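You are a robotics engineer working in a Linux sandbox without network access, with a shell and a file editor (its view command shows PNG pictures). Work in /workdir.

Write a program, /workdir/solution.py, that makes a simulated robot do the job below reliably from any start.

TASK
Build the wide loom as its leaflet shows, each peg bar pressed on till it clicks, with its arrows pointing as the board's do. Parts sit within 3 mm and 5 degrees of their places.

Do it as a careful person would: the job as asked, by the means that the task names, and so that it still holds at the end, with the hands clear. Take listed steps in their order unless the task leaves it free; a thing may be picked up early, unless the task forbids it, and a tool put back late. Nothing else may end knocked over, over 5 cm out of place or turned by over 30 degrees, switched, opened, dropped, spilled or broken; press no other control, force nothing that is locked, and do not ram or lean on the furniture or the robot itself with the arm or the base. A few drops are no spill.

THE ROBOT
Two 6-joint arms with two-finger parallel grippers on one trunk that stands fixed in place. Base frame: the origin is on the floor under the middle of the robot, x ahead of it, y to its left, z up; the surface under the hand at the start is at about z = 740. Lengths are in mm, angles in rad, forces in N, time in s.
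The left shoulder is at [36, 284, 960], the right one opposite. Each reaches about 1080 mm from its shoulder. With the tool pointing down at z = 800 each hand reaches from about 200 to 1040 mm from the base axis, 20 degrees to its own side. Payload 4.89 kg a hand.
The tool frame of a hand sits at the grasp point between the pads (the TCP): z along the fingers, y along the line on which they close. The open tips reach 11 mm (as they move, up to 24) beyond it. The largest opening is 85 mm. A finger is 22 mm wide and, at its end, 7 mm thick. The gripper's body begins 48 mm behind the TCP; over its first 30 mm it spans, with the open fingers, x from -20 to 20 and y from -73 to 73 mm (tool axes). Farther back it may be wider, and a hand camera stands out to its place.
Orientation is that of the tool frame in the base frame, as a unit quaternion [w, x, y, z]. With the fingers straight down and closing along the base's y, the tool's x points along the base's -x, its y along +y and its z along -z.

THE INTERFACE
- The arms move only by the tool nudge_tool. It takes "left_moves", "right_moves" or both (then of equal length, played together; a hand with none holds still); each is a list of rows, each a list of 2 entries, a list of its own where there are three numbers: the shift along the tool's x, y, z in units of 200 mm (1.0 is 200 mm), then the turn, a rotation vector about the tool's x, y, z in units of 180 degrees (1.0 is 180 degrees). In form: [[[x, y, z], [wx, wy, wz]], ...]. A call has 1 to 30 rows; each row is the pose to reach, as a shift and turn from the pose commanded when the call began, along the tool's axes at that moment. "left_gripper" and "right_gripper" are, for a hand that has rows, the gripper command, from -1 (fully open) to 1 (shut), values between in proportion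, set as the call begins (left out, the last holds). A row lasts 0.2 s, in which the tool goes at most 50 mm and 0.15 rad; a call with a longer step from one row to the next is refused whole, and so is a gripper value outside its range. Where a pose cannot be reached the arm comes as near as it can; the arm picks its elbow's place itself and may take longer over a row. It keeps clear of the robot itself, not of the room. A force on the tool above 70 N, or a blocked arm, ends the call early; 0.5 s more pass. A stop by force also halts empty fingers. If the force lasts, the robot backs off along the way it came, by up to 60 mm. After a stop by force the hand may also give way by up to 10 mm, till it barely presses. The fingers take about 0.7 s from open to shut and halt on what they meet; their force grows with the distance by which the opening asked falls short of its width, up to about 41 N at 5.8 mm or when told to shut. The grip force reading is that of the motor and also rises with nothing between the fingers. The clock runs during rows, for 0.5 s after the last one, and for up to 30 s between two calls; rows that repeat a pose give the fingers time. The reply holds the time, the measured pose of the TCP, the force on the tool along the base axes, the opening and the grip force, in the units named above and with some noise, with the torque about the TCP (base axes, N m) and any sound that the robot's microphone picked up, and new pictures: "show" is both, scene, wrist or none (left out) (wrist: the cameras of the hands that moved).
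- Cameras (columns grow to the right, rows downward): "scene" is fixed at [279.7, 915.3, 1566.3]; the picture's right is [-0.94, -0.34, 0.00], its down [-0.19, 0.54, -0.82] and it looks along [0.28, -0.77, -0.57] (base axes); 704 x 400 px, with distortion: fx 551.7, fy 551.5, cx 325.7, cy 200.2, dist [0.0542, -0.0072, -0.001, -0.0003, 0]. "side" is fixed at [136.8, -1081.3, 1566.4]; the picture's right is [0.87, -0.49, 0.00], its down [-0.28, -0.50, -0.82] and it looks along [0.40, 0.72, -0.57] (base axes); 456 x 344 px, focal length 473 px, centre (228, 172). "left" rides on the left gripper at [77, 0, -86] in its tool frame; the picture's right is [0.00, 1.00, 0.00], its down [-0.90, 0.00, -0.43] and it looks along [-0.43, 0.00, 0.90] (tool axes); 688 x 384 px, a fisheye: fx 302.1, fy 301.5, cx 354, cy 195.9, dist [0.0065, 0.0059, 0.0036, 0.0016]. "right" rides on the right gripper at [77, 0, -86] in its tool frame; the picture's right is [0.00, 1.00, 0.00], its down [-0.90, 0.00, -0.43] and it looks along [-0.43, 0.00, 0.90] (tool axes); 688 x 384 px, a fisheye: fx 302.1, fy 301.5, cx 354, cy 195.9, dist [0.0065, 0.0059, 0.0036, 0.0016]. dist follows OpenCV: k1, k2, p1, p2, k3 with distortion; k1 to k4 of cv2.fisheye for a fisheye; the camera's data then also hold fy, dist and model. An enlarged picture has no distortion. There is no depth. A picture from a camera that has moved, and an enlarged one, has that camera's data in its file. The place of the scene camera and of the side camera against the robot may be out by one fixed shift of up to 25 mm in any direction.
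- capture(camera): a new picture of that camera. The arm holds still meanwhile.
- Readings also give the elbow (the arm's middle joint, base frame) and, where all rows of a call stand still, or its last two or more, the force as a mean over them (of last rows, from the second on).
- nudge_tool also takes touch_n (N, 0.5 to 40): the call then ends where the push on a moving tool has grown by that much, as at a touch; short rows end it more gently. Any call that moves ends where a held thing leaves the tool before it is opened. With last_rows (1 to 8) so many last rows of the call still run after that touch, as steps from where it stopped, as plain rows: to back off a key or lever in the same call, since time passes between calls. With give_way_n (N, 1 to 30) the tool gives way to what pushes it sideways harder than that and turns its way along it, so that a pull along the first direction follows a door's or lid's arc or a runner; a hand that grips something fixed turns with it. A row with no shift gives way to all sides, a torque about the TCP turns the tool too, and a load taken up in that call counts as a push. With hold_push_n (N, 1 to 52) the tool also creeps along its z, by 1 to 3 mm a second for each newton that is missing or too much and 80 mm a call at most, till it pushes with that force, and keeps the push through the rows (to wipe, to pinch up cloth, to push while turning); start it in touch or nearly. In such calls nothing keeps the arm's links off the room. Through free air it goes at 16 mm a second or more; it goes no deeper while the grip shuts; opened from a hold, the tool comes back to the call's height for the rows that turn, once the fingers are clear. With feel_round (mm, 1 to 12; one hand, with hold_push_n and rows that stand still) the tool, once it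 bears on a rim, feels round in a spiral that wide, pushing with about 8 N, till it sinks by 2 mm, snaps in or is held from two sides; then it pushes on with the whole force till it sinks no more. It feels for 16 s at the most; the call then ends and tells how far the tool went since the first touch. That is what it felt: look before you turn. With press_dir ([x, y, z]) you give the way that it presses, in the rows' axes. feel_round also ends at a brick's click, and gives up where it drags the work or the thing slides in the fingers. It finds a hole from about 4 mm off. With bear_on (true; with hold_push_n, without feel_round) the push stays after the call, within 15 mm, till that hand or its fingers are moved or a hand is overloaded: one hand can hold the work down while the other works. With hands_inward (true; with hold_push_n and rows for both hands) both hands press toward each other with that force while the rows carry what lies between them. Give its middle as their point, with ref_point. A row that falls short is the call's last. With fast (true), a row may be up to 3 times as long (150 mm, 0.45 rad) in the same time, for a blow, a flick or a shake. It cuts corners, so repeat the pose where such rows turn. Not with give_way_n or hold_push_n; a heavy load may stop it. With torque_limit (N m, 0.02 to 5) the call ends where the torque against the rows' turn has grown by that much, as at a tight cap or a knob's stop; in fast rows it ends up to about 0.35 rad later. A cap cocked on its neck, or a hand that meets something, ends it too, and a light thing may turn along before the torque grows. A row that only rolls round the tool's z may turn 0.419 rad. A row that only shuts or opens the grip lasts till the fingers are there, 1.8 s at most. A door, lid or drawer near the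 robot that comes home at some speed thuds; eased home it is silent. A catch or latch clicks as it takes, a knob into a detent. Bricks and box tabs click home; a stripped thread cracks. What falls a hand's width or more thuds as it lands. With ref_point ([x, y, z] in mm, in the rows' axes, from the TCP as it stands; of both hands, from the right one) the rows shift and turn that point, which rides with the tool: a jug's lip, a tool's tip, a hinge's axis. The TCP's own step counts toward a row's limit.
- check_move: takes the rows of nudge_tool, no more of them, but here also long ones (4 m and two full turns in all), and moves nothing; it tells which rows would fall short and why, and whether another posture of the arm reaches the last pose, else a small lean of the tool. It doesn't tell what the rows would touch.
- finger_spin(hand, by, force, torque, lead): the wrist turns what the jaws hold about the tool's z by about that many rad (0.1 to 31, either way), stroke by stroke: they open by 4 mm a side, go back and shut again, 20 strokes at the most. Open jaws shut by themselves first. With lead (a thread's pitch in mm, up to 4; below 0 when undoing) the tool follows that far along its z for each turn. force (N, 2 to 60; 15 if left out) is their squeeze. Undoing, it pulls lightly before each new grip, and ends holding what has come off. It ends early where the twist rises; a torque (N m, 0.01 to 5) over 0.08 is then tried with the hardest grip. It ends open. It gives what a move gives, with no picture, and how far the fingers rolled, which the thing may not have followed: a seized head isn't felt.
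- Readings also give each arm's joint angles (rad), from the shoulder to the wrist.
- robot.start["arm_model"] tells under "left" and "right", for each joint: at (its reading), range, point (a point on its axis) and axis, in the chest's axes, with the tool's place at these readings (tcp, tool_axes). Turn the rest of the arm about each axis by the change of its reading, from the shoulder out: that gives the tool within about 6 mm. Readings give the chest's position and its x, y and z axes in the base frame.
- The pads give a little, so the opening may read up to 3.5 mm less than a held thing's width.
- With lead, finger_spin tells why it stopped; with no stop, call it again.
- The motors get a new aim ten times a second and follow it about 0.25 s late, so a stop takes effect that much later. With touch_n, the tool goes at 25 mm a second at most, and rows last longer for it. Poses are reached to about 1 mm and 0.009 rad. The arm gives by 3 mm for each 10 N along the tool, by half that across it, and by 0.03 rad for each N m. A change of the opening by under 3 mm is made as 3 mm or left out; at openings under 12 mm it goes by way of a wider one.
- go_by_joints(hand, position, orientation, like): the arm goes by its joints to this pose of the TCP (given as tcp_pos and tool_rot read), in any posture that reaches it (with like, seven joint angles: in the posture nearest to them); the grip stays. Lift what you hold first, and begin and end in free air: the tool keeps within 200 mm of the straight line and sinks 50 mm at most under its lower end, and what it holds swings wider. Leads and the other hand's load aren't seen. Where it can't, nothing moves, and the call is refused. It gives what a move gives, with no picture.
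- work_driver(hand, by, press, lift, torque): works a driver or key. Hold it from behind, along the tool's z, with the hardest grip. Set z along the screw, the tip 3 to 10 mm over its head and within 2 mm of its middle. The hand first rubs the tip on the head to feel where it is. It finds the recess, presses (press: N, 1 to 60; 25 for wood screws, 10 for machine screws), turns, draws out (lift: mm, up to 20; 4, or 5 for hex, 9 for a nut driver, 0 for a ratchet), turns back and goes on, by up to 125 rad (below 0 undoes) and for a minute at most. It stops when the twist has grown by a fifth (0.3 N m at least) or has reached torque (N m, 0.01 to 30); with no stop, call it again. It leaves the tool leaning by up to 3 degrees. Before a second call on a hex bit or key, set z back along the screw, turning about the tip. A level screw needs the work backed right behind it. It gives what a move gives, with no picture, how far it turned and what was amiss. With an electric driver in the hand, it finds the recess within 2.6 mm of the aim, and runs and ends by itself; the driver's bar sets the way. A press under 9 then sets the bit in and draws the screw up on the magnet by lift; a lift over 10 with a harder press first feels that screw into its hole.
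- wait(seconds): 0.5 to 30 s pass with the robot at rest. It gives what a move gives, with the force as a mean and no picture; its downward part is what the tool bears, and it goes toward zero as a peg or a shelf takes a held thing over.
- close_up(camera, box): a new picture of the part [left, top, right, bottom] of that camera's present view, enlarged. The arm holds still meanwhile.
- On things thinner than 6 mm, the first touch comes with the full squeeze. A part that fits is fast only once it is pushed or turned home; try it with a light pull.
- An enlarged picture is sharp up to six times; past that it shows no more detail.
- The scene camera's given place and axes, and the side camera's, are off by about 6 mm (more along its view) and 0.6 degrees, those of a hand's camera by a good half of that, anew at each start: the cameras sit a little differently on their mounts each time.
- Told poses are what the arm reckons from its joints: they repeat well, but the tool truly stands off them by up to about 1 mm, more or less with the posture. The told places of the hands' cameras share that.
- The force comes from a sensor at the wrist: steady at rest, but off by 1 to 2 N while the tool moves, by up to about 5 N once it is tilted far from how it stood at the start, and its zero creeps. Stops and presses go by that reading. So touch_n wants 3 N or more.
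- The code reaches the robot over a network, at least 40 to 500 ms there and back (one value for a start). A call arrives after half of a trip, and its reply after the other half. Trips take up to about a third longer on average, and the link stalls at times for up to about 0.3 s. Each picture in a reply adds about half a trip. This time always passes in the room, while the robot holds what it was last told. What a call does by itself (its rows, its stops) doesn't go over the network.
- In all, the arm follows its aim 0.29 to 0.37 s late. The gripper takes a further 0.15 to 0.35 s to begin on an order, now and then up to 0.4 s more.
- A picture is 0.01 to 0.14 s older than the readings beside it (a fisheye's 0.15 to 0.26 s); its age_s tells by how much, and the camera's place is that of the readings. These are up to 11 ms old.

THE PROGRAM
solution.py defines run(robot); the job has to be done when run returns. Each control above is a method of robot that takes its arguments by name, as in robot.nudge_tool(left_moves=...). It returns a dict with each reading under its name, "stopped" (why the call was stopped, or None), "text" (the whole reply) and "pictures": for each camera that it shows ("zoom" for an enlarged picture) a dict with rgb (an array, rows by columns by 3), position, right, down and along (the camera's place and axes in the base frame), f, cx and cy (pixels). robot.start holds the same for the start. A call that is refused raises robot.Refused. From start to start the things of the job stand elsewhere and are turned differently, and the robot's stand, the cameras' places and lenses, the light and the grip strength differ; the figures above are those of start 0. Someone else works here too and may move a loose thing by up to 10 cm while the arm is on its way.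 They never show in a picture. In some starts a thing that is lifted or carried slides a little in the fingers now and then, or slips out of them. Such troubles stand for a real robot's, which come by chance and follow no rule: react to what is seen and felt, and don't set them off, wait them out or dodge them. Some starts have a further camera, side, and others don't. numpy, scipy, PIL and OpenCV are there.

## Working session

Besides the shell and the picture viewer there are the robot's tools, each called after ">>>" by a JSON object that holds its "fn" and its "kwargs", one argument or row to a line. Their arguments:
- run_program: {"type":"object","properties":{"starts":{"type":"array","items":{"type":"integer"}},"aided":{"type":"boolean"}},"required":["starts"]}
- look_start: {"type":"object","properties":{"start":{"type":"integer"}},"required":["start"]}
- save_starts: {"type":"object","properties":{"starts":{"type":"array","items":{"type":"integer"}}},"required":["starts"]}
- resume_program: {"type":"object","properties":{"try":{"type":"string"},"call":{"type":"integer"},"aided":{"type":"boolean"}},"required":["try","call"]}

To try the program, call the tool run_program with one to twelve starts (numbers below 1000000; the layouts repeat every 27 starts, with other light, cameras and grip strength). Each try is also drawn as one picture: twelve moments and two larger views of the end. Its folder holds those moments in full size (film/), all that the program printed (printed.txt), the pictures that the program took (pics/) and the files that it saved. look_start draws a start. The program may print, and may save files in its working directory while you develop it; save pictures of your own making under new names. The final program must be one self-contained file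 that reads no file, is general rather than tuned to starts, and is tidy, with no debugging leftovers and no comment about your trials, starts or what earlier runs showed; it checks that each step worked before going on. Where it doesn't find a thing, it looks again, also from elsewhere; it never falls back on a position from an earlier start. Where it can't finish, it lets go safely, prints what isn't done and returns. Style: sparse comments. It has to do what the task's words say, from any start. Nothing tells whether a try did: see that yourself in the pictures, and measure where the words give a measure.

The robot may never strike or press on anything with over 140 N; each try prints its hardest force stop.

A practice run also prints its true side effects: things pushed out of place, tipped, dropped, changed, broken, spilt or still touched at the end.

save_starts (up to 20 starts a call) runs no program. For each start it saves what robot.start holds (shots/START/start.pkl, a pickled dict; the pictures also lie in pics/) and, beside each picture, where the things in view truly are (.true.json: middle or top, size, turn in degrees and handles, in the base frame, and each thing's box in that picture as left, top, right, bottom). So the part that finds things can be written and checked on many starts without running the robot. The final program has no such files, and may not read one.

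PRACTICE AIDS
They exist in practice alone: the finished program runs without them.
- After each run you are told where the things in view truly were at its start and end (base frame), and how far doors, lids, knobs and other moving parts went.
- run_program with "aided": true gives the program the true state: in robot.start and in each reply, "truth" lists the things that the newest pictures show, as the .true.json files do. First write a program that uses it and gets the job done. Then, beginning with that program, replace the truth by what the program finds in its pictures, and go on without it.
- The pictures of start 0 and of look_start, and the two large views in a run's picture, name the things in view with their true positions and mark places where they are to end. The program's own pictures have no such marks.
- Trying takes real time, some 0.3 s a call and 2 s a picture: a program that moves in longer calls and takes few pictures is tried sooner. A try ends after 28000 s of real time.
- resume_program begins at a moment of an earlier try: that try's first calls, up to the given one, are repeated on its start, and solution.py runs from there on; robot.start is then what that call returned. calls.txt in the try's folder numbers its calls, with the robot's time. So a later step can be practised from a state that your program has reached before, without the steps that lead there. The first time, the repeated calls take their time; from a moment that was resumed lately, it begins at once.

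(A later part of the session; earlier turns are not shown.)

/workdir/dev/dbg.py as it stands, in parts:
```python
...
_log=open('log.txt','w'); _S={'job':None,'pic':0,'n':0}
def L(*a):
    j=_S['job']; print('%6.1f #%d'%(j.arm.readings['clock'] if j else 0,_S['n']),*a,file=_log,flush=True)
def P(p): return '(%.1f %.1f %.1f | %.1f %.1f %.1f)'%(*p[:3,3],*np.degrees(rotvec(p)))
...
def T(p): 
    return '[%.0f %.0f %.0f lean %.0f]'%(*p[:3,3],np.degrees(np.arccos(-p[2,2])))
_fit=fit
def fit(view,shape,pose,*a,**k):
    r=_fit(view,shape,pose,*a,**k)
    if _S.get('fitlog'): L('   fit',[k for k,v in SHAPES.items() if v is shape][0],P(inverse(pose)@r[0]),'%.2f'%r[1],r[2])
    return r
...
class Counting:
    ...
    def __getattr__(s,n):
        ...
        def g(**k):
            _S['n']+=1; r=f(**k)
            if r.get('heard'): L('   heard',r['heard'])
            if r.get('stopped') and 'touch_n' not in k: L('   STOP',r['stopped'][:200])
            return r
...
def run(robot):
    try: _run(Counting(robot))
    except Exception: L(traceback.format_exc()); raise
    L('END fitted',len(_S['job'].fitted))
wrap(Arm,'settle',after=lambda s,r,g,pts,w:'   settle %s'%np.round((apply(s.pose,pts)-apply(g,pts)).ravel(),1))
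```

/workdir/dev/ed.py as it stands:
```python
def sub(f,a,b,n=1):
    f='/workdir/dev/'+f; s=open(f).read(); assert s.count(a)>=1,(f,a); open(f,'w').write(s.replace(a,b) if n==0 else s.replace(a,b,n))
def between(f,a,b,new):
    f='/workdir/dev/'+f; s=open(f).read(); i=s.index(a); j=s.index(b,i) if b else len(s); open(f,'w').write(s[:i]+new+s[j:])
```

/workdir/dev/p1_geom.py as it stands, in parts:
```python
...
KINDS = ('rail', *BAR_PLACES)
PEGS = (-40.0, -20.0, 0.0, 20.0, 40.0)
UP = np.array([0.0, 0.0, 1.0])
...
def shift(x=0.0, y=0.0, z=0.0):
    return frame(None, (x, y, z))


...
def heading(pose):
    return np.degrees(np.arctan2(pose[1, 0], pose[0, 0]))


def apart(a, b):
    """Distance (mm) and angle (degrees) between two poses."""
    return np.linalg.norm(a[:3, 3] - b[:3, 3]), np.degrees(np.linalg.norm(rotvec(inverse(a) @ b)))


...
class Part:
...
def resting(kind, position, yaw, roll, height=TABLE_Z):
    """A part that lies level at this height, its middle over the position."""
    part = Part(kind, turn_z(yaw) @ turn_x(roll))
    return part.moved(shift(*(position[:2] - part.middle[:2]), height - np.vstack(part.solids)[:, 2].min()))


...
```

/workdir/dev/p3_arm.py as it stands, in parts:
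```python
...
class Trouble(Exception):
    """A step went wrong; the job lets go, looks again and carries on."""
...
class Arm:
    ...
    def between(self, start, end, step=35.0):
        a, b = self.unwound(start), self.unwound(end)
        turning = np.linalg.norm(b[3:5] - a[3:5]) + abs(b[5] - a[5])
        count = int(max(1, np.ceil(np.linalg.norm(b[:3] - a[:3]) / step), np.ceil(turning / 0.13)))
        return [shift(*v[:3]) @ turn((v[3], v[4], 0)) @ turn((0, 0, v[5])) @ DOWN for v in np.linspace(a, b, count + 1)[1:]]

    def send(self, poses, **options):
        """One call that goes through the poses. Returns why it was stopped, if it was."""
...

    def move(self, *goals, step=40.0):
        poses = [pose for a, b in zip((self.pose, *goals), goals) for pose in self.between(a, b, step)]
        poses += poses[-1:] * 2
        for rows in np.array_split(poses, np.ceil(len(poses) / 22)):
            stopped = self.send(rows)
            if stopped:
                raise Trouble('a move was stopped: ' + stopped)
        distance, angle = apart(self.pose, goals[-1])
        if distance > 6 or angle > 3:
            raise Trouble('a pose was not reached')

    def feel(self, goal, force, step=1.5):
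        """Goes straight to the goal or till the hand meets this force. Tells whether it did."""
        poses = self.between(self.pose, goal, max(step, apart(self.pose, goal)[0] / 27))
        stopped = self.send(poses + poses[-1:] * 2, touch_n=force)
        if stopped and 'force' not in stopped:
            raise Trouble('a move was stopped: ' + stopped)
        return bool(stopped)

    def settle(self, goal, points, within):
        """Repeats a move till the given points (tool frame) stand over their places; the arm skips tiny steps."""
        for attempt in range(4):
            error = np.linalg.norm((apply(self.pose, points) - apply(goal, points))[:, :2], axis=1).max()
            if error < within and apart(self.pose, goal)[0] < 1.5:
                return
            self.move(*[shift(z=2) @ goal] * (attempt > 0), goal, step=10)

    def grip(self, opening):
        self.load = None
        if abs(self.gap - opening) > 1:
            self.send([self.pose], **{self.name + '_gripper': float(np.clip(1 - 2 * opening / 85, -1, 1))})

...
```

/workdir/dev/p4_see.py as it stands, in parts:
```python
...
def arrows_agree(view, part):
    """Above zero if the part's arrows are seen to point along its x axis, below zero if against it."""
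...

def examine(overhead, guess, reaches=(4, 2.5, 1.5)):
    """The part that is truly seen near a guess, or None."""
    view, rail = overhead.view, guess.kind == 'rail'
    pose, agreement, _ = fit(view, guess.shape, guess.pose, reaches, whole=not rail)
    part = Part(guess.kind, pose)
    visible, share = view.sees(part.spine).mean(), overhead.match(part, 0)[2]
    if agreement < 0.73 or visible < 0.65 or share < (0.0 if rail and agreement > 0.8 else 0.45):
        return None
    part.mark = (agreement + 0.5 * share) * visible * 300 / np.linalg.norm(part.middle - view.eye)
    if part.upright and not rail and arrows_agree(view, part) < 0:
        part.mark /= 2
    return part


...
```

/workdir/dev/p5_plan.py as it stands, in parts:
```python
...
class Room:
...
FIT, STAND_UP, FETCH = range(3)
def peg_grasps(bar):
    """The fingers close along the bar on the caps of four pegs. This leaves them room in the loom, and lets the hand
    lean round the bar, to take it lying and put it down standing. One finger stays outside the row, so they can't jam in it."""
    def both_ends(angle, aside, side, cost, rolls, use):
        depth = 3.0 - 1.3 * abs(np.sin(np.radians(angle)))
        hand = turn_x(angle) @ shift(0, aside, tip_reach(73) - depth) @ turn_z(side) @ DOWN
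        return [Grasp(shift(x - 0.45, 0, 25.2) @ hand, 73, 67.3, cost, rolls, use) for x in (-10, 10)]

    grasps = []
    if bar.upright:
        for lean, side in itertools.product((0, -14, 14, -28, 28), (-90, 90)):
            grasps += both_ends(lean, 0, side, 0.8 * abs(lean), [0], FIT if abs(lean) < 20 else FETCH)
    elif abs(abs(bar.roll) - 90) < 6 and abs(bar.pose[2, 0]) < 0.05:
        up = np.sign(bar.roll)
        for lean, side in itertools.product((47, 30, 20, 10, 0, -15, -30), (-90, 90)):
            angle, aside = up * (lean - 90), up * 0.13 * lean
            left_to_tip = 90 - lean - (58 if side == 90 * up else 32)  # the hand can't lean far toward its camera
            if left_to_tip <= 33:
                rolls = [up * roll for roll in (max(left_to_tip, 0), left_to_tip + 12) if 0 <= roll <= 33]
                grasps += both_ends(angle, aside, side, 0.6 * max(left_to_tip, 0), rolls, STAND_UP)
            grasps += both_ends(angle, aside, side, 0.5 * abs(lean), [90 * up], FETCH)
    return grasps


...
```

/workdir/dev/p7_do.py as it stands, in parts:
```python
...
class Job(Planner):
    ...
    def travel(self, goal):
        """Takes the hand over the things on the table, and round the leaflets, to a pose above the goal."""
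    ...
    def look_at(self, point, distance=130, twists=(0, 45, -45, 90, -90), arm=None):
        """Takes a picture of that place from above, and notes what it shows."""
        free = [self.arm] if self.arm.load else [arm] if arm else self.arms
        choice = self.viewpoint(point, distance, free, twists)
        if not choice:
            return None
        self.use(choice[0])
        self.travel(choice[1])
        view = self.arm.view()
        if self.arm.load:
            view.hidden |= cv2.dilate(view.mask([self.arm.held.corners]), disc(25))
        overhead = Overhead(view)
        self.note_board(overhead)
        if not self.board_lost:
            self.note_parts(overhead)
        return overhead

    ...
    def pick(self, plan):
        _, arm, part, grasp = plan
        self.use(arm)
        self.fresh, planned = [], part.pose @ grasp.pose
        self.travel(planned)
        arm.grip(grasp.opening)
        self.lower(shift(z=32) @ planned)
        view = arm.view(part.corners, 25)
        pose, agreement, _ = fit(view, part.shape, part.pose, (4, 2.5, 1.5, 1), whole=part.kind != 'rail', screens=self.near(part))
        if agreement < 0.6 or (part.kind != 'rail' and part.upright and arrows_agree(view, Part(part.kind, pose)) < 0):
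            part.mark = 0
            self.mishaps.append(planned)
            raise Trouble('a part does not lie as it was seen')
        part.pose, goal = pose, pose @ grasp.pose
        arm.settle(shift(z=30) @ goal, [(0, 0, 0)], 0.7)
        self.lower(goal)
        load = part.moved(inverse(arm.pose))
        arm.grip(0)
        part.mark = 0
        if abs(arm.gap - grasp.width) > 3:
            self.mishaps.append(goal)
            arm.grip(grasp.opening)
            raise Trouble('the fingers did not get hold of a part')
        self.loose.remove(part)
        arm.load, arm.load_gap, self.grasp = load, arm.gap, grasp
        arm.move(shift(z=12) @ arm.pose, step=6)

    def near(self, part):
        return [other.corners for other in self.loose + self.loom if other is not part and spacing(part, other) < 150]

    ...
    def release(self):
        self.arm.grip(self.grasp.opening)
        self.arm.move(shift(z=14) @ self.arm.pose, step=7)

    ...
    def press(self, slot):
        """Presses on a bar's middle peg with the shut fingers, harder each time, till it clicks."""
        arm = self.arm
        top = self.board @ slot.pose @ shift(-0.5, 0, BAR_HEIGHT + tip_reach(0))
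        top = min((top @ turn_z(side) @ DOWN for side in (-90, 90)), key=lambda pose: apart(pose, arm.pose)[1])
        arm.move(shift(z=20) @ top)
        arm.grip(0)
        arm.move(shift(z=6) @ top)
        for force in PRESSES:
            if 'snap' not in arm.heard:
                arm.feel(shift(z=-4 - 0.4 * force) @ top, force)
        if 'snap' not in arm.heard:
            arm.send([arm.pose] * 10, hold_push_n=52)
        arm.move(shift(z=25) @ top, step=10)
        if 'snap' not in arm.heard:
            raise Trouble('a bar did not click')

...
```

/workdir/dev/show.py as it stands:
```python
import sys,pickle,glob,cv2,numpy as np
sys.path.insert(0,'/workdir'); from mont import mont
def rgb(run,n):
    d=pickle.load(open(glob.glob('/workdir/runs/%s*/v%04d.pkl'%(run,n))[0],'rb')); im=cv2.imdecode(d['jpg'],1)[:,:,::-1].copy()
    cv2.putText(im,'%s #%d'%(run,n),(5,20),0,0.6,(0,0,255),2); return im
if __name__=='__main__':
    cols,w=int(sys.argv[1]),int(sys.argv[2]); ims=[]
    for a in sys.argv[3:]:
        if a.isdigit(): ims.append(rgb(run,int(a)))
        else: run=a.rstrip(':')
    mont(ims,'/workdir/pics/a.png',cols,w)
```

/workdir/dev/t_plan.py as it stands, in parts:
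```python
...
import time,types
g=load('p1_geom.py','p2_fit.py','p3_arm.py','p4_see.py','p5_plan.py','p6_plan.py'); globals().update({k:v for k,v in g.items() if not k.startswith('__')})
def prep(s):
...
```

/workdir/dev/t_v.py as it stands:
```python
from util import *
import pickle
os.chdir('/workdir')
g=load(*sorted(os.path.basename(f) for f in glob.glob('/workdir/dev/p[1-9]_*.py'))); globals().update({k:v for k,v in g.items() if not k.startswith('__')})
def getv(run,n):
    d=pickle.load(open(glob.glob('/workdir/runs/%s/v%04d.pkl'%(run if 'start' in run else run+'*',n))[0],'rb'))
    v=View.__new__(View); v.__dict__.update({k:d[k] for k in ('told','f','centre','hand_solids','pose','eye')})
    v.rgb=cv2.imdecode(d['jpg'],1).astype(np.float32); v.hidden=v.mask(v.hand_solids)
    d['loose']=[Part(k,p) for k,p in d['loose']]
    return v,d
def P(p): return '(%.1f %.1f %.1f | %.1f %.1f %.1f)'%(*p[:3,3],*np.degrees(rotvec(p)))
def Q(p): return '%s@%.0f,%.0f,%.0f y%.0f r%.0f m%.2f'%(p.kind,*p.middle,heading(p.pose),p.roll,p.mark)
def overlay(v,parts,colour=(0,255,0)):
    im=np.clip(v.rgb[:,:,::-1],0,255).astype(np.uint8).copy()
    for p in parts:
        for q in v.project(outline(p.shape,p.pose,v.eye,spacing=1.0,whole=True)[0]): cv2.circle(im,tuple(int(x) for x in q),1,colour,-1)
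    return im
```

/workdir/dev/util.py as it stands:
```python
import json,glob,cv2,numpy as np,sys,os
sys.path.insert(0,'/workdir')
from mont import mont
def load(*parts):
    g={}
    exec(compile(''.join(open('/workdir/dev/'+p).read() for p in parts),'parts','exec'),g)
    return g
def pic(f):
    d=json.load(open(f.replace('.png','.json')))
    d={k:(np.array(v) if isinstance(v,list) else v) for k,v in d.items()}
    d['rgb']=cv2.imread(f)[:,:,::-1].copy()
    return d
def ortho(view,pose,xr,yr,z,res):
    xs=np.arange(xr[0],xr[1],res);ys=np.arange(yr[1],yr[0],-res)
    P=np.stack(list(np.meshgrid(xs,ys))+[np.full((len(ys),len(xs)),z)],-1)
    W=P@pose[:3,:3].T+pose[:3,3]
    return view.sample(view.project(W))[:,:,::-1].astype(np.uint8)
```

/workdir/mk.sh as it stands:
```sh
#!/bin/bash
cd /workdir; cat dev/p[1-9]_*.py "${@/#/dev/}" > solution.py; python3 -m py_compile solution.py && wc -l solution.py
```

```bash
cd /workdir/dev; python3 - <<'E'
from ed import *
sub('p1_geom.py',"PEGS = (","TIPPED = 103.0  # the roll of a bar that lies on its edge and its pegs' caps\nPEGS = (")
between('p4_see.py','def examine','    visible, share','''def refit(view, guess, reaches, screens=()):
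    """A part fitted to a view, and how well it agrees. A lying bar may lie flat or tipped."""
    guesses = [guess]
    if guess.kind != 'rail' and abs(abs(guess.roll) - 96) < 8:
        guesses.append(resting(guess.kind, guess.middle, heading(guess.pose), np.sign(guess.roll) * (90 + TIPPED) - guess.roll))
    best = guess, 0.0
    for part in guesses:
        if best[1] < 0.9:
            pose, agreement, _ = fit(view, part.shape, part.pose, reaches, screens=screens, whole=part.kind != 'rail')
            best = max(best, (Part(part.kind, pose), agreement), key=lambda result: result[1])
    return best


def examine(overhead, guess):
    """The part that is truly seen near a guess, or None."""
    view, rail = overhead.view, guess.kind == 'rail'
    part, agreement = refit(view, guess, (4, 2.5, 1.5))
''')
between('p5_plan.py','        for lean, side in itertools.product((47','    return grasps','''        for lean, side in itertools.product((47, 38, 30, 20, 0, -15, -30), (-90, 90)):
            angle, aside = up * (lean - 90), up * 0.13 * lean
            most = 64 if side == 90 * up else 38  # the hand can't lean far toward its camera
            rolls = [up * roll for roll in (0, 6, 12) if 90 - lean - roll <= most]
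            if rolls:
                grasps += both_ends(angle, aside, side, abs(rolls[0]) + 0.3 * abs(lean - 32), rolls, STAND_UP)
            grasps += both_ends(angle, aside, side, 0.5 * abs(lean), [90 * up], FETCH)
''')
between('p7_do.py',"        pose, agreement, _ = fit(view, part.shape, part.pose, (4, 2.5","        arm.settle(shift(z=30)",'''        seen, agreement = refit(view, part, (4, 2.5, 1.5, 1), self.near(part))
        if agreement < 0.6 or (part.kind != 'rail' and part.upright and arrows_agree(view, seen) < 0):
            part.mark = 0
            self.mishaps.append(planned)
            raise Trouble('a part does not lie as it was seen')
        replan = abs(seen.roll - part.roll) > 5
        part.pose, goal = seen.pose, seen.pose @ grasp.pose
        if replan:
            return self.fresh.append(part)
''')
sub('p7_do.py',"""        self.arm.move(shift(z=14) @ self.arm.pose, step=7)""","""        self.arm.move(self.arm.pose @ shift(z=-18), step=7)""")
sub('p7_do.py',"shift(z=-4 - 0.4 * force) @ top","shift(z=-6 - 0.45 * force) @ top")
sub('p7_do.py',"""        self.travel(choice[1])
        view = self.arm.view()
""","""        self.travel(choice[1])
        if not self.arm.load and self.arm.gap < 60:
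            self.arm.grip(73)
        view = self.arm.view()
""")
between('p3_arm.py',"    def move(self","    def feel(",'''    def move(self, *goals, step=40.0):
        for route in (goals, goals[-1:]):
            poses = [pose for a, b in zip((self.pose, *route), route) for pose in self.between(a, b, step)]
            poses += poses[-1:] * 2
            for rows in np.array_split(poses, np.ceil(len(poses) / 22)):
                stopped = self.send(rows)
                if stopped:
                    raise Trouble('a move was stopped: ' + stopped)
            if np.all(np.less(apart(self.pose, goals[-1]), (4, 2))):
                return
        raise Trouble('a pose was not reached')

''')
sub('dbg.py',"np.arccos(-p[2,2])","np.arccos(np.clip(-p[2,2],-1,1))")
sub('dbg.py',"def L(*a):","_print=print\ndef print(*a): L('PRINT',*a)\ndef L(*a):")
sub('dbg.py',"j=_S['job']; print(","j=_S['job']; _print(")
sub('dbg.py',"    L('END fitted',len(_S['job'].fitted))","    L('END fitted',len(_S['job'].fitted)); _print('fitted',len(_S['job'].fitted))")
sub('dbg.py',"L('   STOP',r['stopped'][:200])","L('   STOP',r['stopped'][:60],np.round(r[_S['job'].arm.name+'_tcp_pos']))")
E
python3 t_plan.py 0 11 9; cd ..; ./mk.sh dbg.py
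```

```text
0 24 6 Lr23 Rr24 Rr21 Rr31 Ly10 R^y63/0 Ry6 L^t62/0 Rt11 R^t67/0 Rt9 R^t88/6 Rt9 L>>>t124/90 L^t58/0 Rt12 Lp11 R^p61/0 Rp9 L^p57/0 Lp13 R>>>p120/90 R^p59/0 Rp10
11 25 7 Rr26 Lr31 Lr39 L>>>r159/0 Lr21 R^y66/0 Ry8 L^y76/0 Ly7 L^t55/0 Lt9 R^t57/0 Rt10 R>>>t116/90 R^t54/0 Rt11 L>>>t119/90 L^t54/0 Lt9 Rp10 Lp10 R^p50/0 Rp10 L^p93/6 Lp9
9 24 6 Rr25 Lr25 Rr27 Rr22 L^y109/6 Ly5 R>>>y124/90 R^y62/0 Ry6 Lt21 L^t59/0 Lt9 R^t64/0 Rt9 R>>>t120/90 R^t56/0 Rt9 Rp9 L^p56/0 Lp9 L^p58/0 Lp10 L^p85/0 Lp11
1407 solution.py
```

>>> {"fn": "run_program", "kwargs": {
  "starts": [1,2,3,4,5,6,8,9]
}}

```text
start 1: the program ran to its end; ended at 1224 s after 569 calls; force stops 0; side effects: none; picture: runs/019_start1/film.png
truly, at the start (base frame, mm): loom board middle [543.0, 37.0, 755.0], turned 158.0 degrees; stud rail middle [868.0, -51.0, 748.0], turned 7.0 degrees; stud rail middle [860.0, 127.0, 748.0], turned 1.0 degrees; stud rail middle [735.0, 86.0, 748.0], turned 11.0 degrees; stud rail middle [906.0, 119.0, 748.0], turned -1.0 degrees; pink peg bar middle [497.0, -177.0, 748.0], turned -38.0 degrees; pink peg bar middle [758.0, 346.0, 748.0], turned -153.0 degrees; teal peg bar middle [745.0, -153.0, 748.0], turned 7.0 degrees; teal peg bar middle [552.0, 321.0, 748.0], turned 21.0 degrees; yellow peg bar middle [662.0, -280.0, 748.0], turned 106.0 degrees; yellow peg bar middle [918.0, 251.0, 748.0], turned 5.0 degrees; teal peg bar middle [759.0, -241.0, 748.0], turned 139.0 degrees; teal peg bar middle [755.0, 234.0, 753.0], turned -60.0 degrees; pink peg bar middle [492.0, 233.0, 748.0], turned -164.0 degrees; pink peg bar middle [793.0, 39.0, 748.0], turned -90.0 degrees; beeswax middle [797.0, 645.0, 749.0], turned -82.0 degrees
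truly, at the end (base frame, mm): loom board middle [543.0, 36.0, 755.0], turned 158.0 degrees; stud rail middle [612.0, 7.0, 768.0], turned 158.0 degrees; stud rail middle [519.0, 43.0, 768.0], turned 158.0 degrees; stud rail middle [565.0, 25.0, 768.0], turned 158.0 degrees; stud rail middle [472.0, 62.0, 768.0], turned 158.0 degrees; pink peg bar middle [576.0, -31.0, 785.0], turned 158.0 degrees; pink peg bar middle [483.0, 6.0, 785.0], turned 159.0 degrees; teal peg bar middle [575.0, -5.0, 785.0], turned 158.0 degrees; teal peg bar middle [500.0, 77.0, 785.0], turned 158.0 degrees; yellow peg bar middle [500.0, 51.0, 785.0], turned 159.0 degrees; yellow peg bar middle [593.0, 14.0, 785.0], turned 158.0 degrees; teal peg bar middle [482.0, 32.0, 785.0], turned 158.0 degrees; teal peg bar middle [593.0, 40.0, 785.0], turned 158.0 degrees; pink peg bar middle [611.0, 58.0, 785.0], turned 159.0 degrees; pink peg bar middle [518.0, 95.0, 785.0], turned 159.0 degrees; large gear middle [666.0, -405.0, 767.0], turned -90.0 degrees
fitted 14

start 2: the program ran to its end; ended at 949 s after 697 calls; force stops 0; side effects: wl bar5 is still touched; picture: runs/019_start2/film.png
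truly, at the start (base frame, mm): loom board middle [679.0, -28.0, 755.0], turned -87.0 degrees; stud rail middle [804.0, -92.0, 748.0], turned -8.0 degrees; stud rail middle [850.0, 275.0, 748.0], turned 177.0 degrees; stud rail middle [852.0, -86.0, 748.0], turned -3.0 degrees; stud rail middle [830.0, 78.0, 748.0], turned -6.0 degrees; pink peg bar middle [453.0, -33.0, 748.0], turned -177.0 degrees; pink peg bar middle [465.0, 262.0, 748.0], turned 74.0 degrees; teal peg bar middle [467.0, -246.0, 748.0], turned 40.0 degrees; teal peg bar middle [693.0, 310.0, 748.0], turned -79.0 degrees; yellow peg bar middle [675.0, -247.0, 748.0], turned 170.0 degrees; yellow peg bar middle [622.0, 183.0, 748.0], turned 10.0 degrees; teal peg bar middle [498.0, -93.0, 748.0], turned 171.0 degrees; teal peg bar middle [711.0, 177.0, 753.0], turned -80.0 degrees; pink peg bar middle [500.0, 130.0, 748.0], turned -120.0 degrees; pink peg bar middle [724.0, -329.0, 748.0], turned 169.0 degrees; small gear middle [716.0, -405.0, 768.0], turned -90.0 degrees
truly, at the end (base frame, mm): loom board middle [679.0, -28.0, 755.0], turned -86.0 degrees; stud rail middle [683.0, -53.0, 768.0], turned 94.0 degrees; stud rail middle [677.0, 47.0, 768.0], turned -86.0 degrees; stud rail middle [686.0, -103.0, 768.0], turned -86.0 degrees; stud rail middle [680.0, -3.0, 768.0], turned 94.0 degrees; pink peg bar middle [453.0, -33.0, 748.0], turned -177.0 degrees; pink peg bar middle [465.0, 262.0, 748.0], turned 74.0 degrees; teal peg bar middle [467.0, -246.0, 748.0], turned 40.0 degrees; teal peg bar middle [693.0, 310.0, 748.0], turned -79.0 degrees; yellow peg bar middle [460.0, -510.0, 1033.0], turned -89.0 degrees; yellow peg bar middle [622.0, 183.0, 748.0], turned 10.0 degrees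; teal peg bar middle [498.0, -93.0, 748.0], turned 171.0 degrees; teal peg bar middle [711.0, 177.0, 753.0], turned -80.0 degrees; pink peg bar middle [500.0, 130.0, 748.0], turned -120.0 degrees; pink peg bar middle [724.0, -329.0, 748.0], turned 169.0 degrees; large gear middle [616.0, -455.0, 767.0], turned -90.0 degrees
fitted 4

start 3: the program ran to its end; ended at 1344 s after 554 calls; force stops 0; side effects: none; picture: runs/019_start3/film.png
truly, at the start (base frame, mm): loom board middle [653.0, -62.0, 755.0], turned -86.0 degrees; stud rail middle [805.0, -162.0, 748.0], turned 7.0 degrees; stud rail middle [785.0, 105.0, 748.0], turned -1.0 degrees; stud rail middle [853.0, -170.0, 748.0], turned -2.0 degrees; stud rail middle [843.0, 64.0, 748.0], turned 21.0 degrees; pink peg bar middle [449.0, -183.0, 748.0], turned 67.0 degrees; pink peg bar middle [432.0, 85.0, 748.0], turned -120.0 degrees; teal peg bar middle [600.0, -301.0, 753.0], turned -85.0 degrees; teal peg bar middle [585.0, 195.0, 748.0], turned -89.0 degrees; yellow peg bar middle [437.0, -317.0, 748.0], turned 147.0 degrees; yellow peg bar middle [778.0, 279.0, 748.0], turned 145.0 degrees; teal peg bar middle [845.0, -342.0, 748.0], turned -163.0 degrees; teal peg bar middle [685.0, 188.0, 748.0], turned -13.0 degrees; pink peg bar middle [681.0, 109.0, 748.0], turned 11.0 degrees; pink peg bar middle [680.0, -265.0, 748.0], turned 42.0 degrees; large gear middle [616.0, -505.0, 767.0], turned -90.0 degrees
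truly, at the end (base frame, mm): loom board middle [653.0, -62.0, 755.0], turned -86.0 degrees; stud rail middle [661.0, -136.0, 768.0], turned -86.0 degrees; stud rail middle [654.0, -37.0, 768.0], turned 94.0 degrees; stud rail middle [658.0, -86.0, 768.0], turned -86.0 degrees; stud rail middle [650.0, 13.0, 768.0], turned 94.0 degrees; pink peg bar middle [611.0, -110.0, 785.0], turned -87.0 degrees; pink peg bar middle [700.0, -3.0, 785.0], turned -85.0 degrees; teal peg bar middle [636.0, -118.0, 785.0], turned -87.0 degrees; teal peg bar middle [629.0, -18.0, 785.0], turned -86.0 degrees; yellow peg bar middle [659.0, -106.0, 785.0], turned -86.0 degrees; yellow peg bar middle [652.0, -7.0, 785.0], turned -87.0 degrees; teal peg bar middle [684.0, -115.0, 785.0], turned -85.0 degrees; teal peg bar middle [676.0, -15.0, 785.0], turned -85.0 degrees; pink peg bar middle [707.0, -103.0, 785.0], turned -86.0 degrees; pink peg bar middle [604.0, -10.0, 785.0], turned -86.0 degrees; large gear middle [616.0, -505.0, 767.0], turned -90.0 degrees
fitted 14

start 4: the program ran to its end; ended at 1232 s after 777 calls; force stops 0; side effects: wl bar8 is still touched; picture: runs/019_start4/film.png
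truly, at the start (base frame, mm): loom board middle [752.0, -86.0, 755.0], turned -97.0 degrees; stud rail middle [904.0, -191.0, 748.0], turned 4.0 degrees; stud rail middle [821.0, 144.0, 748.0], turned 10.0 degrees; stud rail middle [963.0, -237.0, 748.0], turned 178.0 degrees; stud rail middle [945.0, -20.0, 748.0], turned -4.0 degrees; pink peg bar middle [523.0, -167.0, 748.0], turned 84.0 degrees; pink peg bar middle [560.0, 53.0, 748.0], turned -88.0 degrees; teal peg bar middle [543.0, -398.0, 748.0], turned 40.0 degrees; teal peg bar middle [892.0, -10.0, 748.0], turned 93.0 degrees; yellow peg bar middle [892.0, -408.0, 748.0], turned 177.0 degrees; yellow peg bar middle [942.0, 255.0, 748.0], turned 7.0 degrees; teal peg bar middle [841.0, -301.0, 748.0], turned -106.0 degrees; teal peg bar middle [689.0, 103.0, 748.0], turned 15.0 degrees; pink peg bar middle [931.0, 147.0, 748.0], turned -115.0 degrees; pink peg bar middle [617.0, -261.0, 753.0], turned -74.0 degrees; large gear middle [716.0, -555.0, 767.0], turned -90.0 degrees
truly, at the end (base frame, mm): loom board middle [752.0, -86.0, 755.0], turned -97.0 degrees; stud rail middle [745.0, -161.0, 768.0], turned -97.0 degrees; stud rail middle [763.0, -13.0, 768.0], turned 83.0 degrees; stud rail middle [751.0, -112.0, 768.0], turned 83.0 degrees; stud rail middle [757.0, -62.0, 768.0], turned -97.0 degrees; pink peg bar middle [523.0, -167.0, 748.0], turned 84.0 degrees; pink peg bar middle [560.0, 53.0, 748.0], turned -88.0 degrees; teal peg bar middle [543.0, -398.0, 748.0], turned 40.0 degrees; teal peg bar middle [892.0, -10.0, 748.0], turned 93.0 degrees; yellow peg bar middle [749.0, -131.0, 785.0], turned -97.0 degrees; yellow peg bar middle [761.0, -32.0, 785.0], turned -97.0 degrees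; teal peg bar middle [841.0, -301.0, 748.0], turned -106.0 degrees; teal peg bar middle [459.0, 490.0, 1032.0], turned -90.0 degrees; pink peg bar middle [931.0, 147.0, 748.0], turned -115.0 degrees; pink peg bar middle [617.0, -261.0, 753.0], turned -74.0 degrees; large gear middle [716.0, -555.0, 767.0], turned -90.0 degrees
fitted 6

start 5: the program ran to its end; ended at 1171 s after 575 calls; force stops 0; side effects: none; picture: runs/019_start5/film.png
truly, at the start (base frame, mm): loom board middle [729.0, 1.0, 755.0], turned -91.0 degrees; stud rail middle [857.0, -135.0, 748.0], turned -7.0 degrees; stud rail middle [841.0, 229.0, 748.0], turned -163.0 degrees; stud rail middle [792.0, -326.0, 748.0], turned 100.0 degrees; stud rail middle [887.0, 57.0, 748.0], turned -157.0 degrees; pink peg bar middle [884.0, -255.0, 748.0], turned 170.0 degrees; pink peg bar middle [511.0, 3.0, 748.0], turned -70.0 degrees; teal peg bar middle [533.0, -111.0, 748.0], turned 37.0 degrees; teal peg bar middle [492.0, 188.0, 748.0], turned -43.0 degrees; yellow peg bar middle [775.0, -227.0, 753.0], turned 87.0 degrees; yellow peg bar middle [775.0, 244.0, 748.0], turned 89.0 degrees; teal peg bar middle [611.0, -130.0, 748.0], turned -91.0 degrees; teal peg bar middle [598.0, 139.0, 748.0], turned -81.0 degrees; pink peg bar middle [617.0, 333.0, 748.0], turned 156.0 degrees; pink peg bar middle [625.0, -244.0, 748.0], turned -164.0 degrees; large gear middle [666.0, -455.0, 767.0], turned -90.0 degrees
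truly, at the end (base frame, mm): loom board middle [729.0, 1.0, 755.0], turned -91.0 degrees; stud rail middle [731.0, -24.0, 768.0], turned -91.0 degrees; stud rail middle [733.0, 76.0, 768.0], turned 89.0 degrees; stud rail middle [730.0, -74.0, 768.0], turned 89.0 degrees; stud rail middle [732.0, 26.0, 768.0], turned -91.0 degrees; pink peg bar middle [780.0, 55.0, 785.0], turned -91.0 degrees; pink peg bar middle [778.0, -45.0, 785.0], turned -91.0 degrees; teal peg bar middle [754.0, -55.0, 785.0], turned -91.0 degrees; teal peg bar middle [708.0, 46.0, 785.0], turned -91.0 degrees; yellow peg bar middle [730.0, -44.0, 785.0], turned -91.0 degrees; yellow peg bar middle [732.0, 56.0, 785.0], turned -91.0 degrees; teal peg bar middle [706.0, -54.0, 785.0], turned -92.0 degrees; teal peg bar middle [756.0, 45.0, 785.0], turned -91.0 degrees; pink peg bar middle [684.0, 57.0, 785.0], turned -91.0 degrees; pink peg bar middle [682.0, -43.0, 785.0], turned -92.0 degrees; large gear middle [666.0, -455.0, 767.0], turned -90.0 degrees
fitted 14

start 6: the program ran to its end; ended at 1188 s after 556 calls; force stops 0; side effects: none; picture: runs/019_start6/film.png
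truly, at the start (base frame, mm): loom board middle [729.0, 50.0, 755.0], turned -90.0 degrees; stud rail middle [855.0, -35.0, 748.0], turned -5.0 degrees; stud rail middle [848.0, 130.0, 748.0], turned 1.0 degrees; stud rail middle [898.0, -58.0, 748.0], turned -4.0 degrees; stud rail middle [895.0, 121.0, 748.0], turned 1.0 degrees; pink peg bar middle [762.0, -169.0, 753.0], turned -98.0 degrees; pink peg bar middle [905.0, 291.0, 748.0], turned 4.0 degrees; teal peg bar middle [548.0, -218.0, 748.0], turned -32.0 degrees; teal peg bar middle [676.0, 336.0, 748.0], turned 53.0 degrees; yellow peg bar middle [659.0, -140.0, 748.0], turned -139.0 degrees; yellow peg bar middle [750.0, 234.0, 748.0], turned -179.0 degrees; teal peg bar middle [844.0, -183.0, 753.0], turned -82.0 degrees; teal peg bar middle [580.0, 102.0, 748.0], turned 94.0 degrees; pink peg bar middle [555.0, 281.0, 748.0], turned 39.0 degrees; pink peg bar middle [814.0, -300.0, 748.0], turned 7.0 degrees; large gear middle [666.0, -405.0, 767.0], turned -90.0 degrees
truly, at the end (base frame, mm): loom board middle [728.0, 50.0, 755.0], turned -90.0 degrees; stud rail middle [731.0, -25.0, 768.0], turned -90.0 degrees; stud rail middle [730.0, 125.0, 768.0], turned 90.0 degrees; stud rail middle [730.0, 25.0, 768.0], turned -90.0 degrees; stud rail middle [731.0, 75.0, 768.0], turned 90.0 degrees; pink peg bar middle [683.0, 5.0, 785.0], turned -90.0 degrees; pink peg bar middle [682.0, 105.0, 785.0], turned -90.0 degrees; teal peg bar middle [755.0, -5.0, 785.0], turned -90.0 degrees; teal peg bar middle [754.0, 95.0, 785.0], turned -90.0 degrees; yellow peg bar middle [731.0, 5.0, 785.0], turned -90.0 degrees; yellow peg bar middle [730.0, 105.0, 785.0], turned -90.0 degrees; teal peg bar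 middle [707.0, -5.0, 785.0], turned -90.0 degrees; teal peg bar middle [706.0, 95.0, 785.0], turned -90.0 degrees; pink peg bar middle [779.0, 5.0, 785.0], turned -90.0 degrees; pink peg bar middle [778.0, 105.0, 785.0], turned -88.0 degrees; large gear middle [666.0, -405.0, 767.0], turned -90.0 degrees
fitted 14

start 8: the program ran to its end; ended at 496 s after 202 calls; force stops 0; side effects: none; picture: runs/019_start8/film.png
truly, at the start (base frame, mm): loom board middle [666.0, -16.0, 755.0], turned 3.0 degrees; stud rail middle [904.0, -42.0, 748.0], turned 2.0 degrees; stud rail middle [908.0, 140.0, 748.0], turned -5.0 degrees; stud rail middle [950.0, -88.0, 748.0], turned 5.0 degrees; stud rail middle [951.0, 142.0, 748.0], turned 1.0 degrees; pink peg bar middle [701.0, -288.0, 748.0], turned -171.0 degrees; pink peg bar middle [932.0, 300.0, 748.0], turned -90.0 degrees; teal peg bar middle [776.0, -196.0, 753.0], turned -64.0 degrees; teal peg bar middle [666.0, 249.0, 748.0], turned 162.0 degrees; yellow peg bar middle [842.0, -99.0, 753.0], turned 96.0 degrees; yellow peg bar middle [697.0, 143.0, 748.0], turned -48.0 degrees; teal peg bar middle [955.0, -253.0, 748.0], turned -158.0 degrees; teal peg bar middle [836.0, 40.0, 748.0], turned -106.0 degrees; pink peg bar middle [808.0, 407.0, 748.0], turned -153.0 degrees; pink peg bar middle [567.0, -233.0, 748.0], turned 46.0 degrees; large gear middle [716.0, -405.0, 767.0], turned -90.0 degrees
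truly, at the end (base frame, mm): loom board middle [666.0, -16.0, 755.0], turned 3.0 degrees; stud rail middle [641.0, -15.0, 768.0], turned 3.0 degrees; stud rail middle [591.0, -18.0, 768.0], turned 3.0 degrees; stud rail middle [915.0, -97.0, 748.0], turned -141.0 degrees; stud rail middle [691.0, -12.0, 768.0], turned 3.0 degrees; pink peg bar middle [701.0, -288.0, 748.0], turned -171.0 degrees; pink peg bar middle [932.0, 300.0, 748.0], turned -90.0 degrees; teal peg bar middle [776.0, -196.0, 753.0], turned -64.0 degrees; teal peg bar middle [666.0, 249.0, 748.0], turned 162.0 degrees; yellow peg bar middle [842.0, -99.0, 753.0], turned 96.0 degrees; yellow peg bar middle [697.0, 143.0, 748.0], turned -48.0 degrees; teal peg bar middle [955.0, -253.0, 748.0], turned -158.0 degrees; teal peg bar middle [836.0, 40.0, 748.0], turned -106.0 degrees; pink peg bar middle [808.0, 407.0, 748.0], turned -153.0 degrees; pink peg bar middle [567.0, -233.0, 748.0], turned 46.0 degrees; large gear middle [716.0, -405.0, 767.0], turned -90.0 degrees
fitted 3

start 9: the program ran to its end; ended at 1415 s after 709 calls; force stops 0; side effects: none; picture: runs/019_start9/film.png
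truly, at the start (base frame, mm): loom board middle [565.0, -39.0, 755.0], turned 47.0 degrees; stud rail middle [801.0, -215.0, 748.0], turned -2.0 degrees; stud rail middle [809.0, -13.0, 748.0], turned -1.0 degrees; stud rail middle [844.0, -199.0, 748.0], turned -2.0 degrees; stud rail middle [851.0, 78.0, 748.0], turned -1.0 degrees; pink peg bar middle [543.0, -269.0, 748.0], turned 103.0 degrees; pink peg bar middle [432.0, 180.0, 748.0], turned -179.0 degrees; teal peg bar middle [716.0, -255.0, 748.0], turned 152.0 degrees; teal peg bar middle [672.0, 198.0, 748.0], turned 6.0 degrees; yellow peg bar middle [582.0, -392.0, 748.0], turned 36.0 degrees; yellow peg bar middle [749.0, -40.0, 748.0], turned 95.0 degrees; teal peg bar middle [824.0, -393.0, 748.0], turned -50.0 degrees; teal peg bar middle [764.0, 156.0, 753.0], turned -77.0 degrees; pink peg bar middle [834.0, 252.0, 748.0], turned -22.0 degrees; pink peg bar middle [610.0, -273.0, 753.0], turned -80.0 degrees; small gear middle [716.0, -455.0, 768.0], turned -90.0 degrees
truly, at the end (base frame, mm): loom board middle [565.0, -40.0, 755.0], turned 47.0 degrees; stud rail middle [580.0, -20.0, 768.0], turned 47.0 degrees; stud rail middle [546.0, -57.0, 768.0], turned -133.0 degrees; stud rail middle [512.0, -93.0, 768.0], turned 47.0 degrees; stud rail middle [614.0, 17.0, 768.0], turned -133.0 degrees; pink peg bar middle [561.0, -111.0, 785.0], turned 47.0 degrees; pink peg bar middle [629.0, -38.0, 785.0], turned 48.0 degrees; teal peg bar middle [550.0, -87.0, 785.0], turned 47.0 degrees; teal peg bar middle [618.0, -14.0, 785.0], turned 47.0 degrees; yellow peg bar middle [526.0, -78.0, 785.0], turned 46.0 degrees; yellow peg bar middle [594.0, -5.0, 785.0], turned 47.0 degrees; teal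 peg bar middle [515.0, -55.0, 785.0], turned 47.0 degrees; teal peg bar middle [583.0, 18.0, 785.0], turned 47.0 degrees; pink peg bar middle [559.0, 27.0, 785.0], turned 47.0 degrees; pink peg bar middle [491.0, -46.0, 785.0], turned 47.0 degrees; large gear middle [616.0, -505.0, 767.0], turned -90.0 degrees
fitted 14
```

```bash
cd /workdir; cat > ev.sh <<'E'
#!/bin/bash
# events of a batch
for d in runs/$1*; do echo "== $d $(grep -c PICK $d/log.txt) picks"; grep -E 'STOP|!!|FORGET' $d/log.txt | cut -c1-130 | sed 's/stopped in //; s/ Trouble//' | head -${2:-6}; done
E
chmod +x ev.sh; ./ev.sh 019
```

```text
== runs/019_start1 25 picks
 224.3 #100 !! pick a part does not lie as it was seen
 230.5 #103 FORGET rail@906,119 y-91 r0 m0.00
 290.4 #133    STOP row 6 (left hand): the held thing left the tool;  [842. 227. 844.]
 292.5 #133 !! put_down the part left the fingers
1073.8 #499    STOP row 14 (right hand): the held thing left the tool [ 555. -184.  840.]
1077.5 #499 !! put_down the part left the fingers
== runs/019_start2 6 picks
 179.9 #79 !! pick a part does not lie as it was seen
 185.0 #82 FORGET rail@803,-91 y-98 r0 m0.00
 288.7 #131 !! put_down a pose was not reached
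 291.1 #133 !! put_down a pose was not reached
 293.5 #135 !! put_down a pose was not reached
 295.8 #137 !! put_down a pose was not reached
== runs/019_start3 25 picks
 751.8 #311    STOP row 7 (left hand): the held thing left the tool;  [655. 190. 846.]
 754.4 #311 !! put_down the part left the fingers
1096.4 #449    STOP row 7 (right hand): the held thing left the tool; [ 462. -176.  841.]
1098.9 #449 !! put_down the part left the fingers
1222.7 #507 !! pick a part does not lie as it was seen
1229.2 #509 FORGET pink@680,109 y11 r90 m0.00
== runs/019_start4 11 picks
 560.1 #241 !! put_down a pose was not reached
 562.6 #243 !! put_down a pose was not reached
 565.1 #245 !! put_down a pose was not reached
 567.6 #247 !! put_down a pose was not reached
 570.1 #249 !! put_down a pose was not reached
 572.6 #251 !! put_down a pose was not reached
== runs/019_start5 25 picks
 525.3 #255    STOP row 13 (left hand): the held thing left the tool; [565. 154. 862.]
 528.5 #255 !! put_down the part left the fingers
1112.7 #545 !! install a part does not go into its place
== runs/019_start6 26 picks
 139.9 #62 !! pick a part does not lie as it was seen
 145.4 #65 FORGET rail@894,120 y-89 r0 m0.00
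1119.5 #525    STOP row 4 (left hand): the held thing left the tool;  [ 621. -124.  848.]
1121.0 #525 !! install the part left the fingers
== runs/019_start8 4 picks
 340.1 #139    STOP row 9 (right hand): the held thing left the tool; [ 898. -109.  859.]
 342.9 #139 !! put_down the part left the fingers
 492.0 #201 !! step Stuck no rail can be got hold of
== runs/019_start9 25 picks
 144.7 #58 !! pick a part does not lie as it was seen
 151.5 #61 FORGET rail@851,78 y-91 r0 m0.00
 309.7 #131 !! put_down a pose was not reached
 312.1 #133 !! put_down a pose was not reached
 314.5 #135 !! put_down a pose was not reached
 316.9 #137 !! put_down a pose was not reached
```

```bash
cd /workdir; for s in 2 4 9; do grep -B4 -m1 'was not reached' runs/019_start$s/log.txt | cut -c1-150; done; grep -c 'not reached' runs/019_start9/log.txt; grep -A22 -m1 'STOP' runs/019_start8/log.txt | cut -c1-120 | head -8; grep -B26 'does not go' runs/019_start5/log.txt | head -27 | cut -c1-100;  python3 dev/show.py 3 500 019_start8: 141 019_start1: 100 019_start5: 523 2>&1 | tail -1; ls runs/019_start5/v05[1-4]* | xargs -n1 basename | tr '\n' ' '
```

```text
 270.3 #124    fit yellow (-0.6 0.0 -0.1 | -0.0 0.1 -0.0) 0.94 431
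 272.0 #125    settle [-0.2 -0.3 -0.1]
 278.1 #128    gap 67.2/67.3
 278.1 #128 PUT yellow@600,-250 y30 r6 m0.00 [585 -245 769 lean 64]
 288.7 #131 !! put_down Trouble a pose was not reached
 540.8 #234    fit teal (0.5 -0.0 -0.0 | -0.0 0.2 -0.0) 0.95 442
 542.6 #235    settle [-0.2 -0.1  0.1]
 549.2 #238    gap 67.2/67.3
 549.2 #238 PUT teal@685,195 y150 r6 m0.00 [688 180 770 lean 64]
 560.1 #241 !! put_down Trouble a pose was not reached
 295.2 #125    fit yellow (-0.1 -0.0 0.1 | -0.0 -0.2 -0.0) 0.96 430
 296.9 #126    settle [0.  0.2 0.2]
 303.6 #129    gap 67.2/67.3
 303.6 #129 PUT yellow@615,300 y150 r6 m0.00 [601 295 770 lean 64]
 309.7 #131 !! put_down Trouble a pose was not reached
170
 340.1 #139    STOP stopped in row 9 (right hand): the held thing left the tool; [ 898. -109.  859.]
 342.9 #139 !! put_down Trouble the part left the fingers
 342.9 #139 PRINT Looking again: the part left the fingers
 350.1 #142 look [ 898. -109.] right [894 -131 930 lean 0] loose 12 miss {'rail': 1}
 353.2 #144 look [ 788. -109.] right [786 -131 929 lean 0] loose 12 miss {'rail': 1}
 365.4 #148 look [898.   1.] left [844 6 924 lean 12] loose 12 miss {'rail': 1}
 376.4 #151 look [ 898. -219.] right [892 -241 931 lean 0] loose 12 miss {'rail': 1}
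 381.0 #153 look [1008. -109.] right [950 -128 922 lean 12] loose 12 miss {'rail': 1}
1072.7 #516    fit pink (-0.9 -0.5 -1.0 | -0.4 -2.3 5.2) 0.88 273
1072.7 #516    fit board (-1.0 0.0 0.0 | -0.0 0.0 -0.1) 1.00 64
1076.7 #519    fit pink (0.0 0.0 0.1 | -0.4 -0.0 0.8) 0.94 275
1076.7 #519    fit board (0.2 0.0 -0.0 | 0.0 -0.0 0.0) 1.00 60
1078.1 #520    settle [-0.1 -0.1 -0.3  0.3 -0.1 -0.2]
1080.6 #521    feel 7 -> True [-0.1 -0.  12. ]
1082.0 #523    fit pink (-0.1 -0.2 0.1 | -0.5 0.3 0.2) 0.95 274
1082.0 #523    fit board (-0.1 -0.0 0.0 | 0.0 -0.0 0.0) 1.00 60
1083.5 #524    settle [-0.1  0.6  0.3 -0.3  0.6  0.1]
1086.0 #525    feel 7 -> True [-0.4  0.7 12.2]
1087.2 #527    fit pink (0.1 -0.1 0.0 | 0.1 -1.4 3.1) 0.90 271
1087.2 #527    fit board (0.2 0.0 -0.0 | 0.0 -0.0 0.0) 1.00 58
1088.6 #528    settle [0.1 0.6 0.4 0.3 0.6 0.5]
1091.0 #529    feel 7 -> True [ 0.1  0.7 13.4]
1092.2 #531    fit pink (0.1 -0.1 -0.1 | -0.7 0.1 0.8) 0.94 267
1092.2 #531    fit board (-0.1 0.0 0.0 | -0.0 0.0 -0.0) 1.00 59
1093.6 #532    settle [-0.   0.1  0.3 -0.1  0.1  0.7]
1096.0 #533    feel 7 -> True [ 0.   0.5 13.2]
1097.2 #535    fit pink (0.1 -0.2 -0.2 | -0.4 0.4 0.3) 0.93 272
1097.2 #535    fit board (0.1 -0.0 -0.0 | -0.0 0.0 -0.0) 1.00 59
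1100.1 #537    settle [ 0.1  0.4 -0.1  0.2  0.4  0.1]
1102.4 #538    feel 7 -> True [ 0.3  0.1 12.7]
1103.6 #540    fit pink (-0.1 -0.3 0.3 | -0.6 0.4 0.4) 0.94 273
1103.6 #540    fit board (-0.0 0.0 0.0 | -0.0 0.0 -0.0) 1.00 60
1108.0 #543    settle [-0.2 -0.3  0.3 -0.4 -0.3  0. ]
1111.2 #544    feel 7 -> True [-0.1  0.   8.7]
1112.7 #545 !! install Trouble a part does not go into its place
IndexError: list index out of range
v0510.pkl v0516.pkl v0519.pkl v0523.pkl v0527.pkl v0531.pkl v0535.pkl v0540.pkl 
```

```bash
cd /workdir; python3 dev/show.py 3 500 019_start8: 142 144 019_start1: 100 019_start5: 516 523 540; python3 - <<'E'
import sys; sys.path.insert(0,'/workdir/dev')
from t_v import *
for s,n in ((2,124),(4,234),(9,125)): 
    import re
    print([l[:90] for l in open('runs/019_start%d/log.txt'%s) if 'not reached' in l and '!!' in l][-1])
E
sed -n '/#129 PUT/,$p' runs/019_start9/log.txt | grep -v 'not reached' | uniq -f2 -c | head -5 | cut -c1-120
```

```text
 941.6 #695 !! put_down Trouble a pose was not reached

1224.5 #775 !! put_down Trouble a pose was not reached

 516.1 #299 !! put_down Trouble a pose was not reached

      1  303.6 #129 PUT yellow@615,300 y150 r6 m0.00 [601 295 770 lean 64]
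     85  309.7 #131 PUT yellow@610,300 y150 r6 m0.00 [596 295 770 lean 64]
      1  517.5 #301    STOP stopped in row 1 (left hand): the held thing left the tool;  [606. 283. 846.]
      1  518.5 #301 !! put_down Trouble the part left the fingers
      1  518.5 #301 PRINT Looking again: the part left the fingers
```

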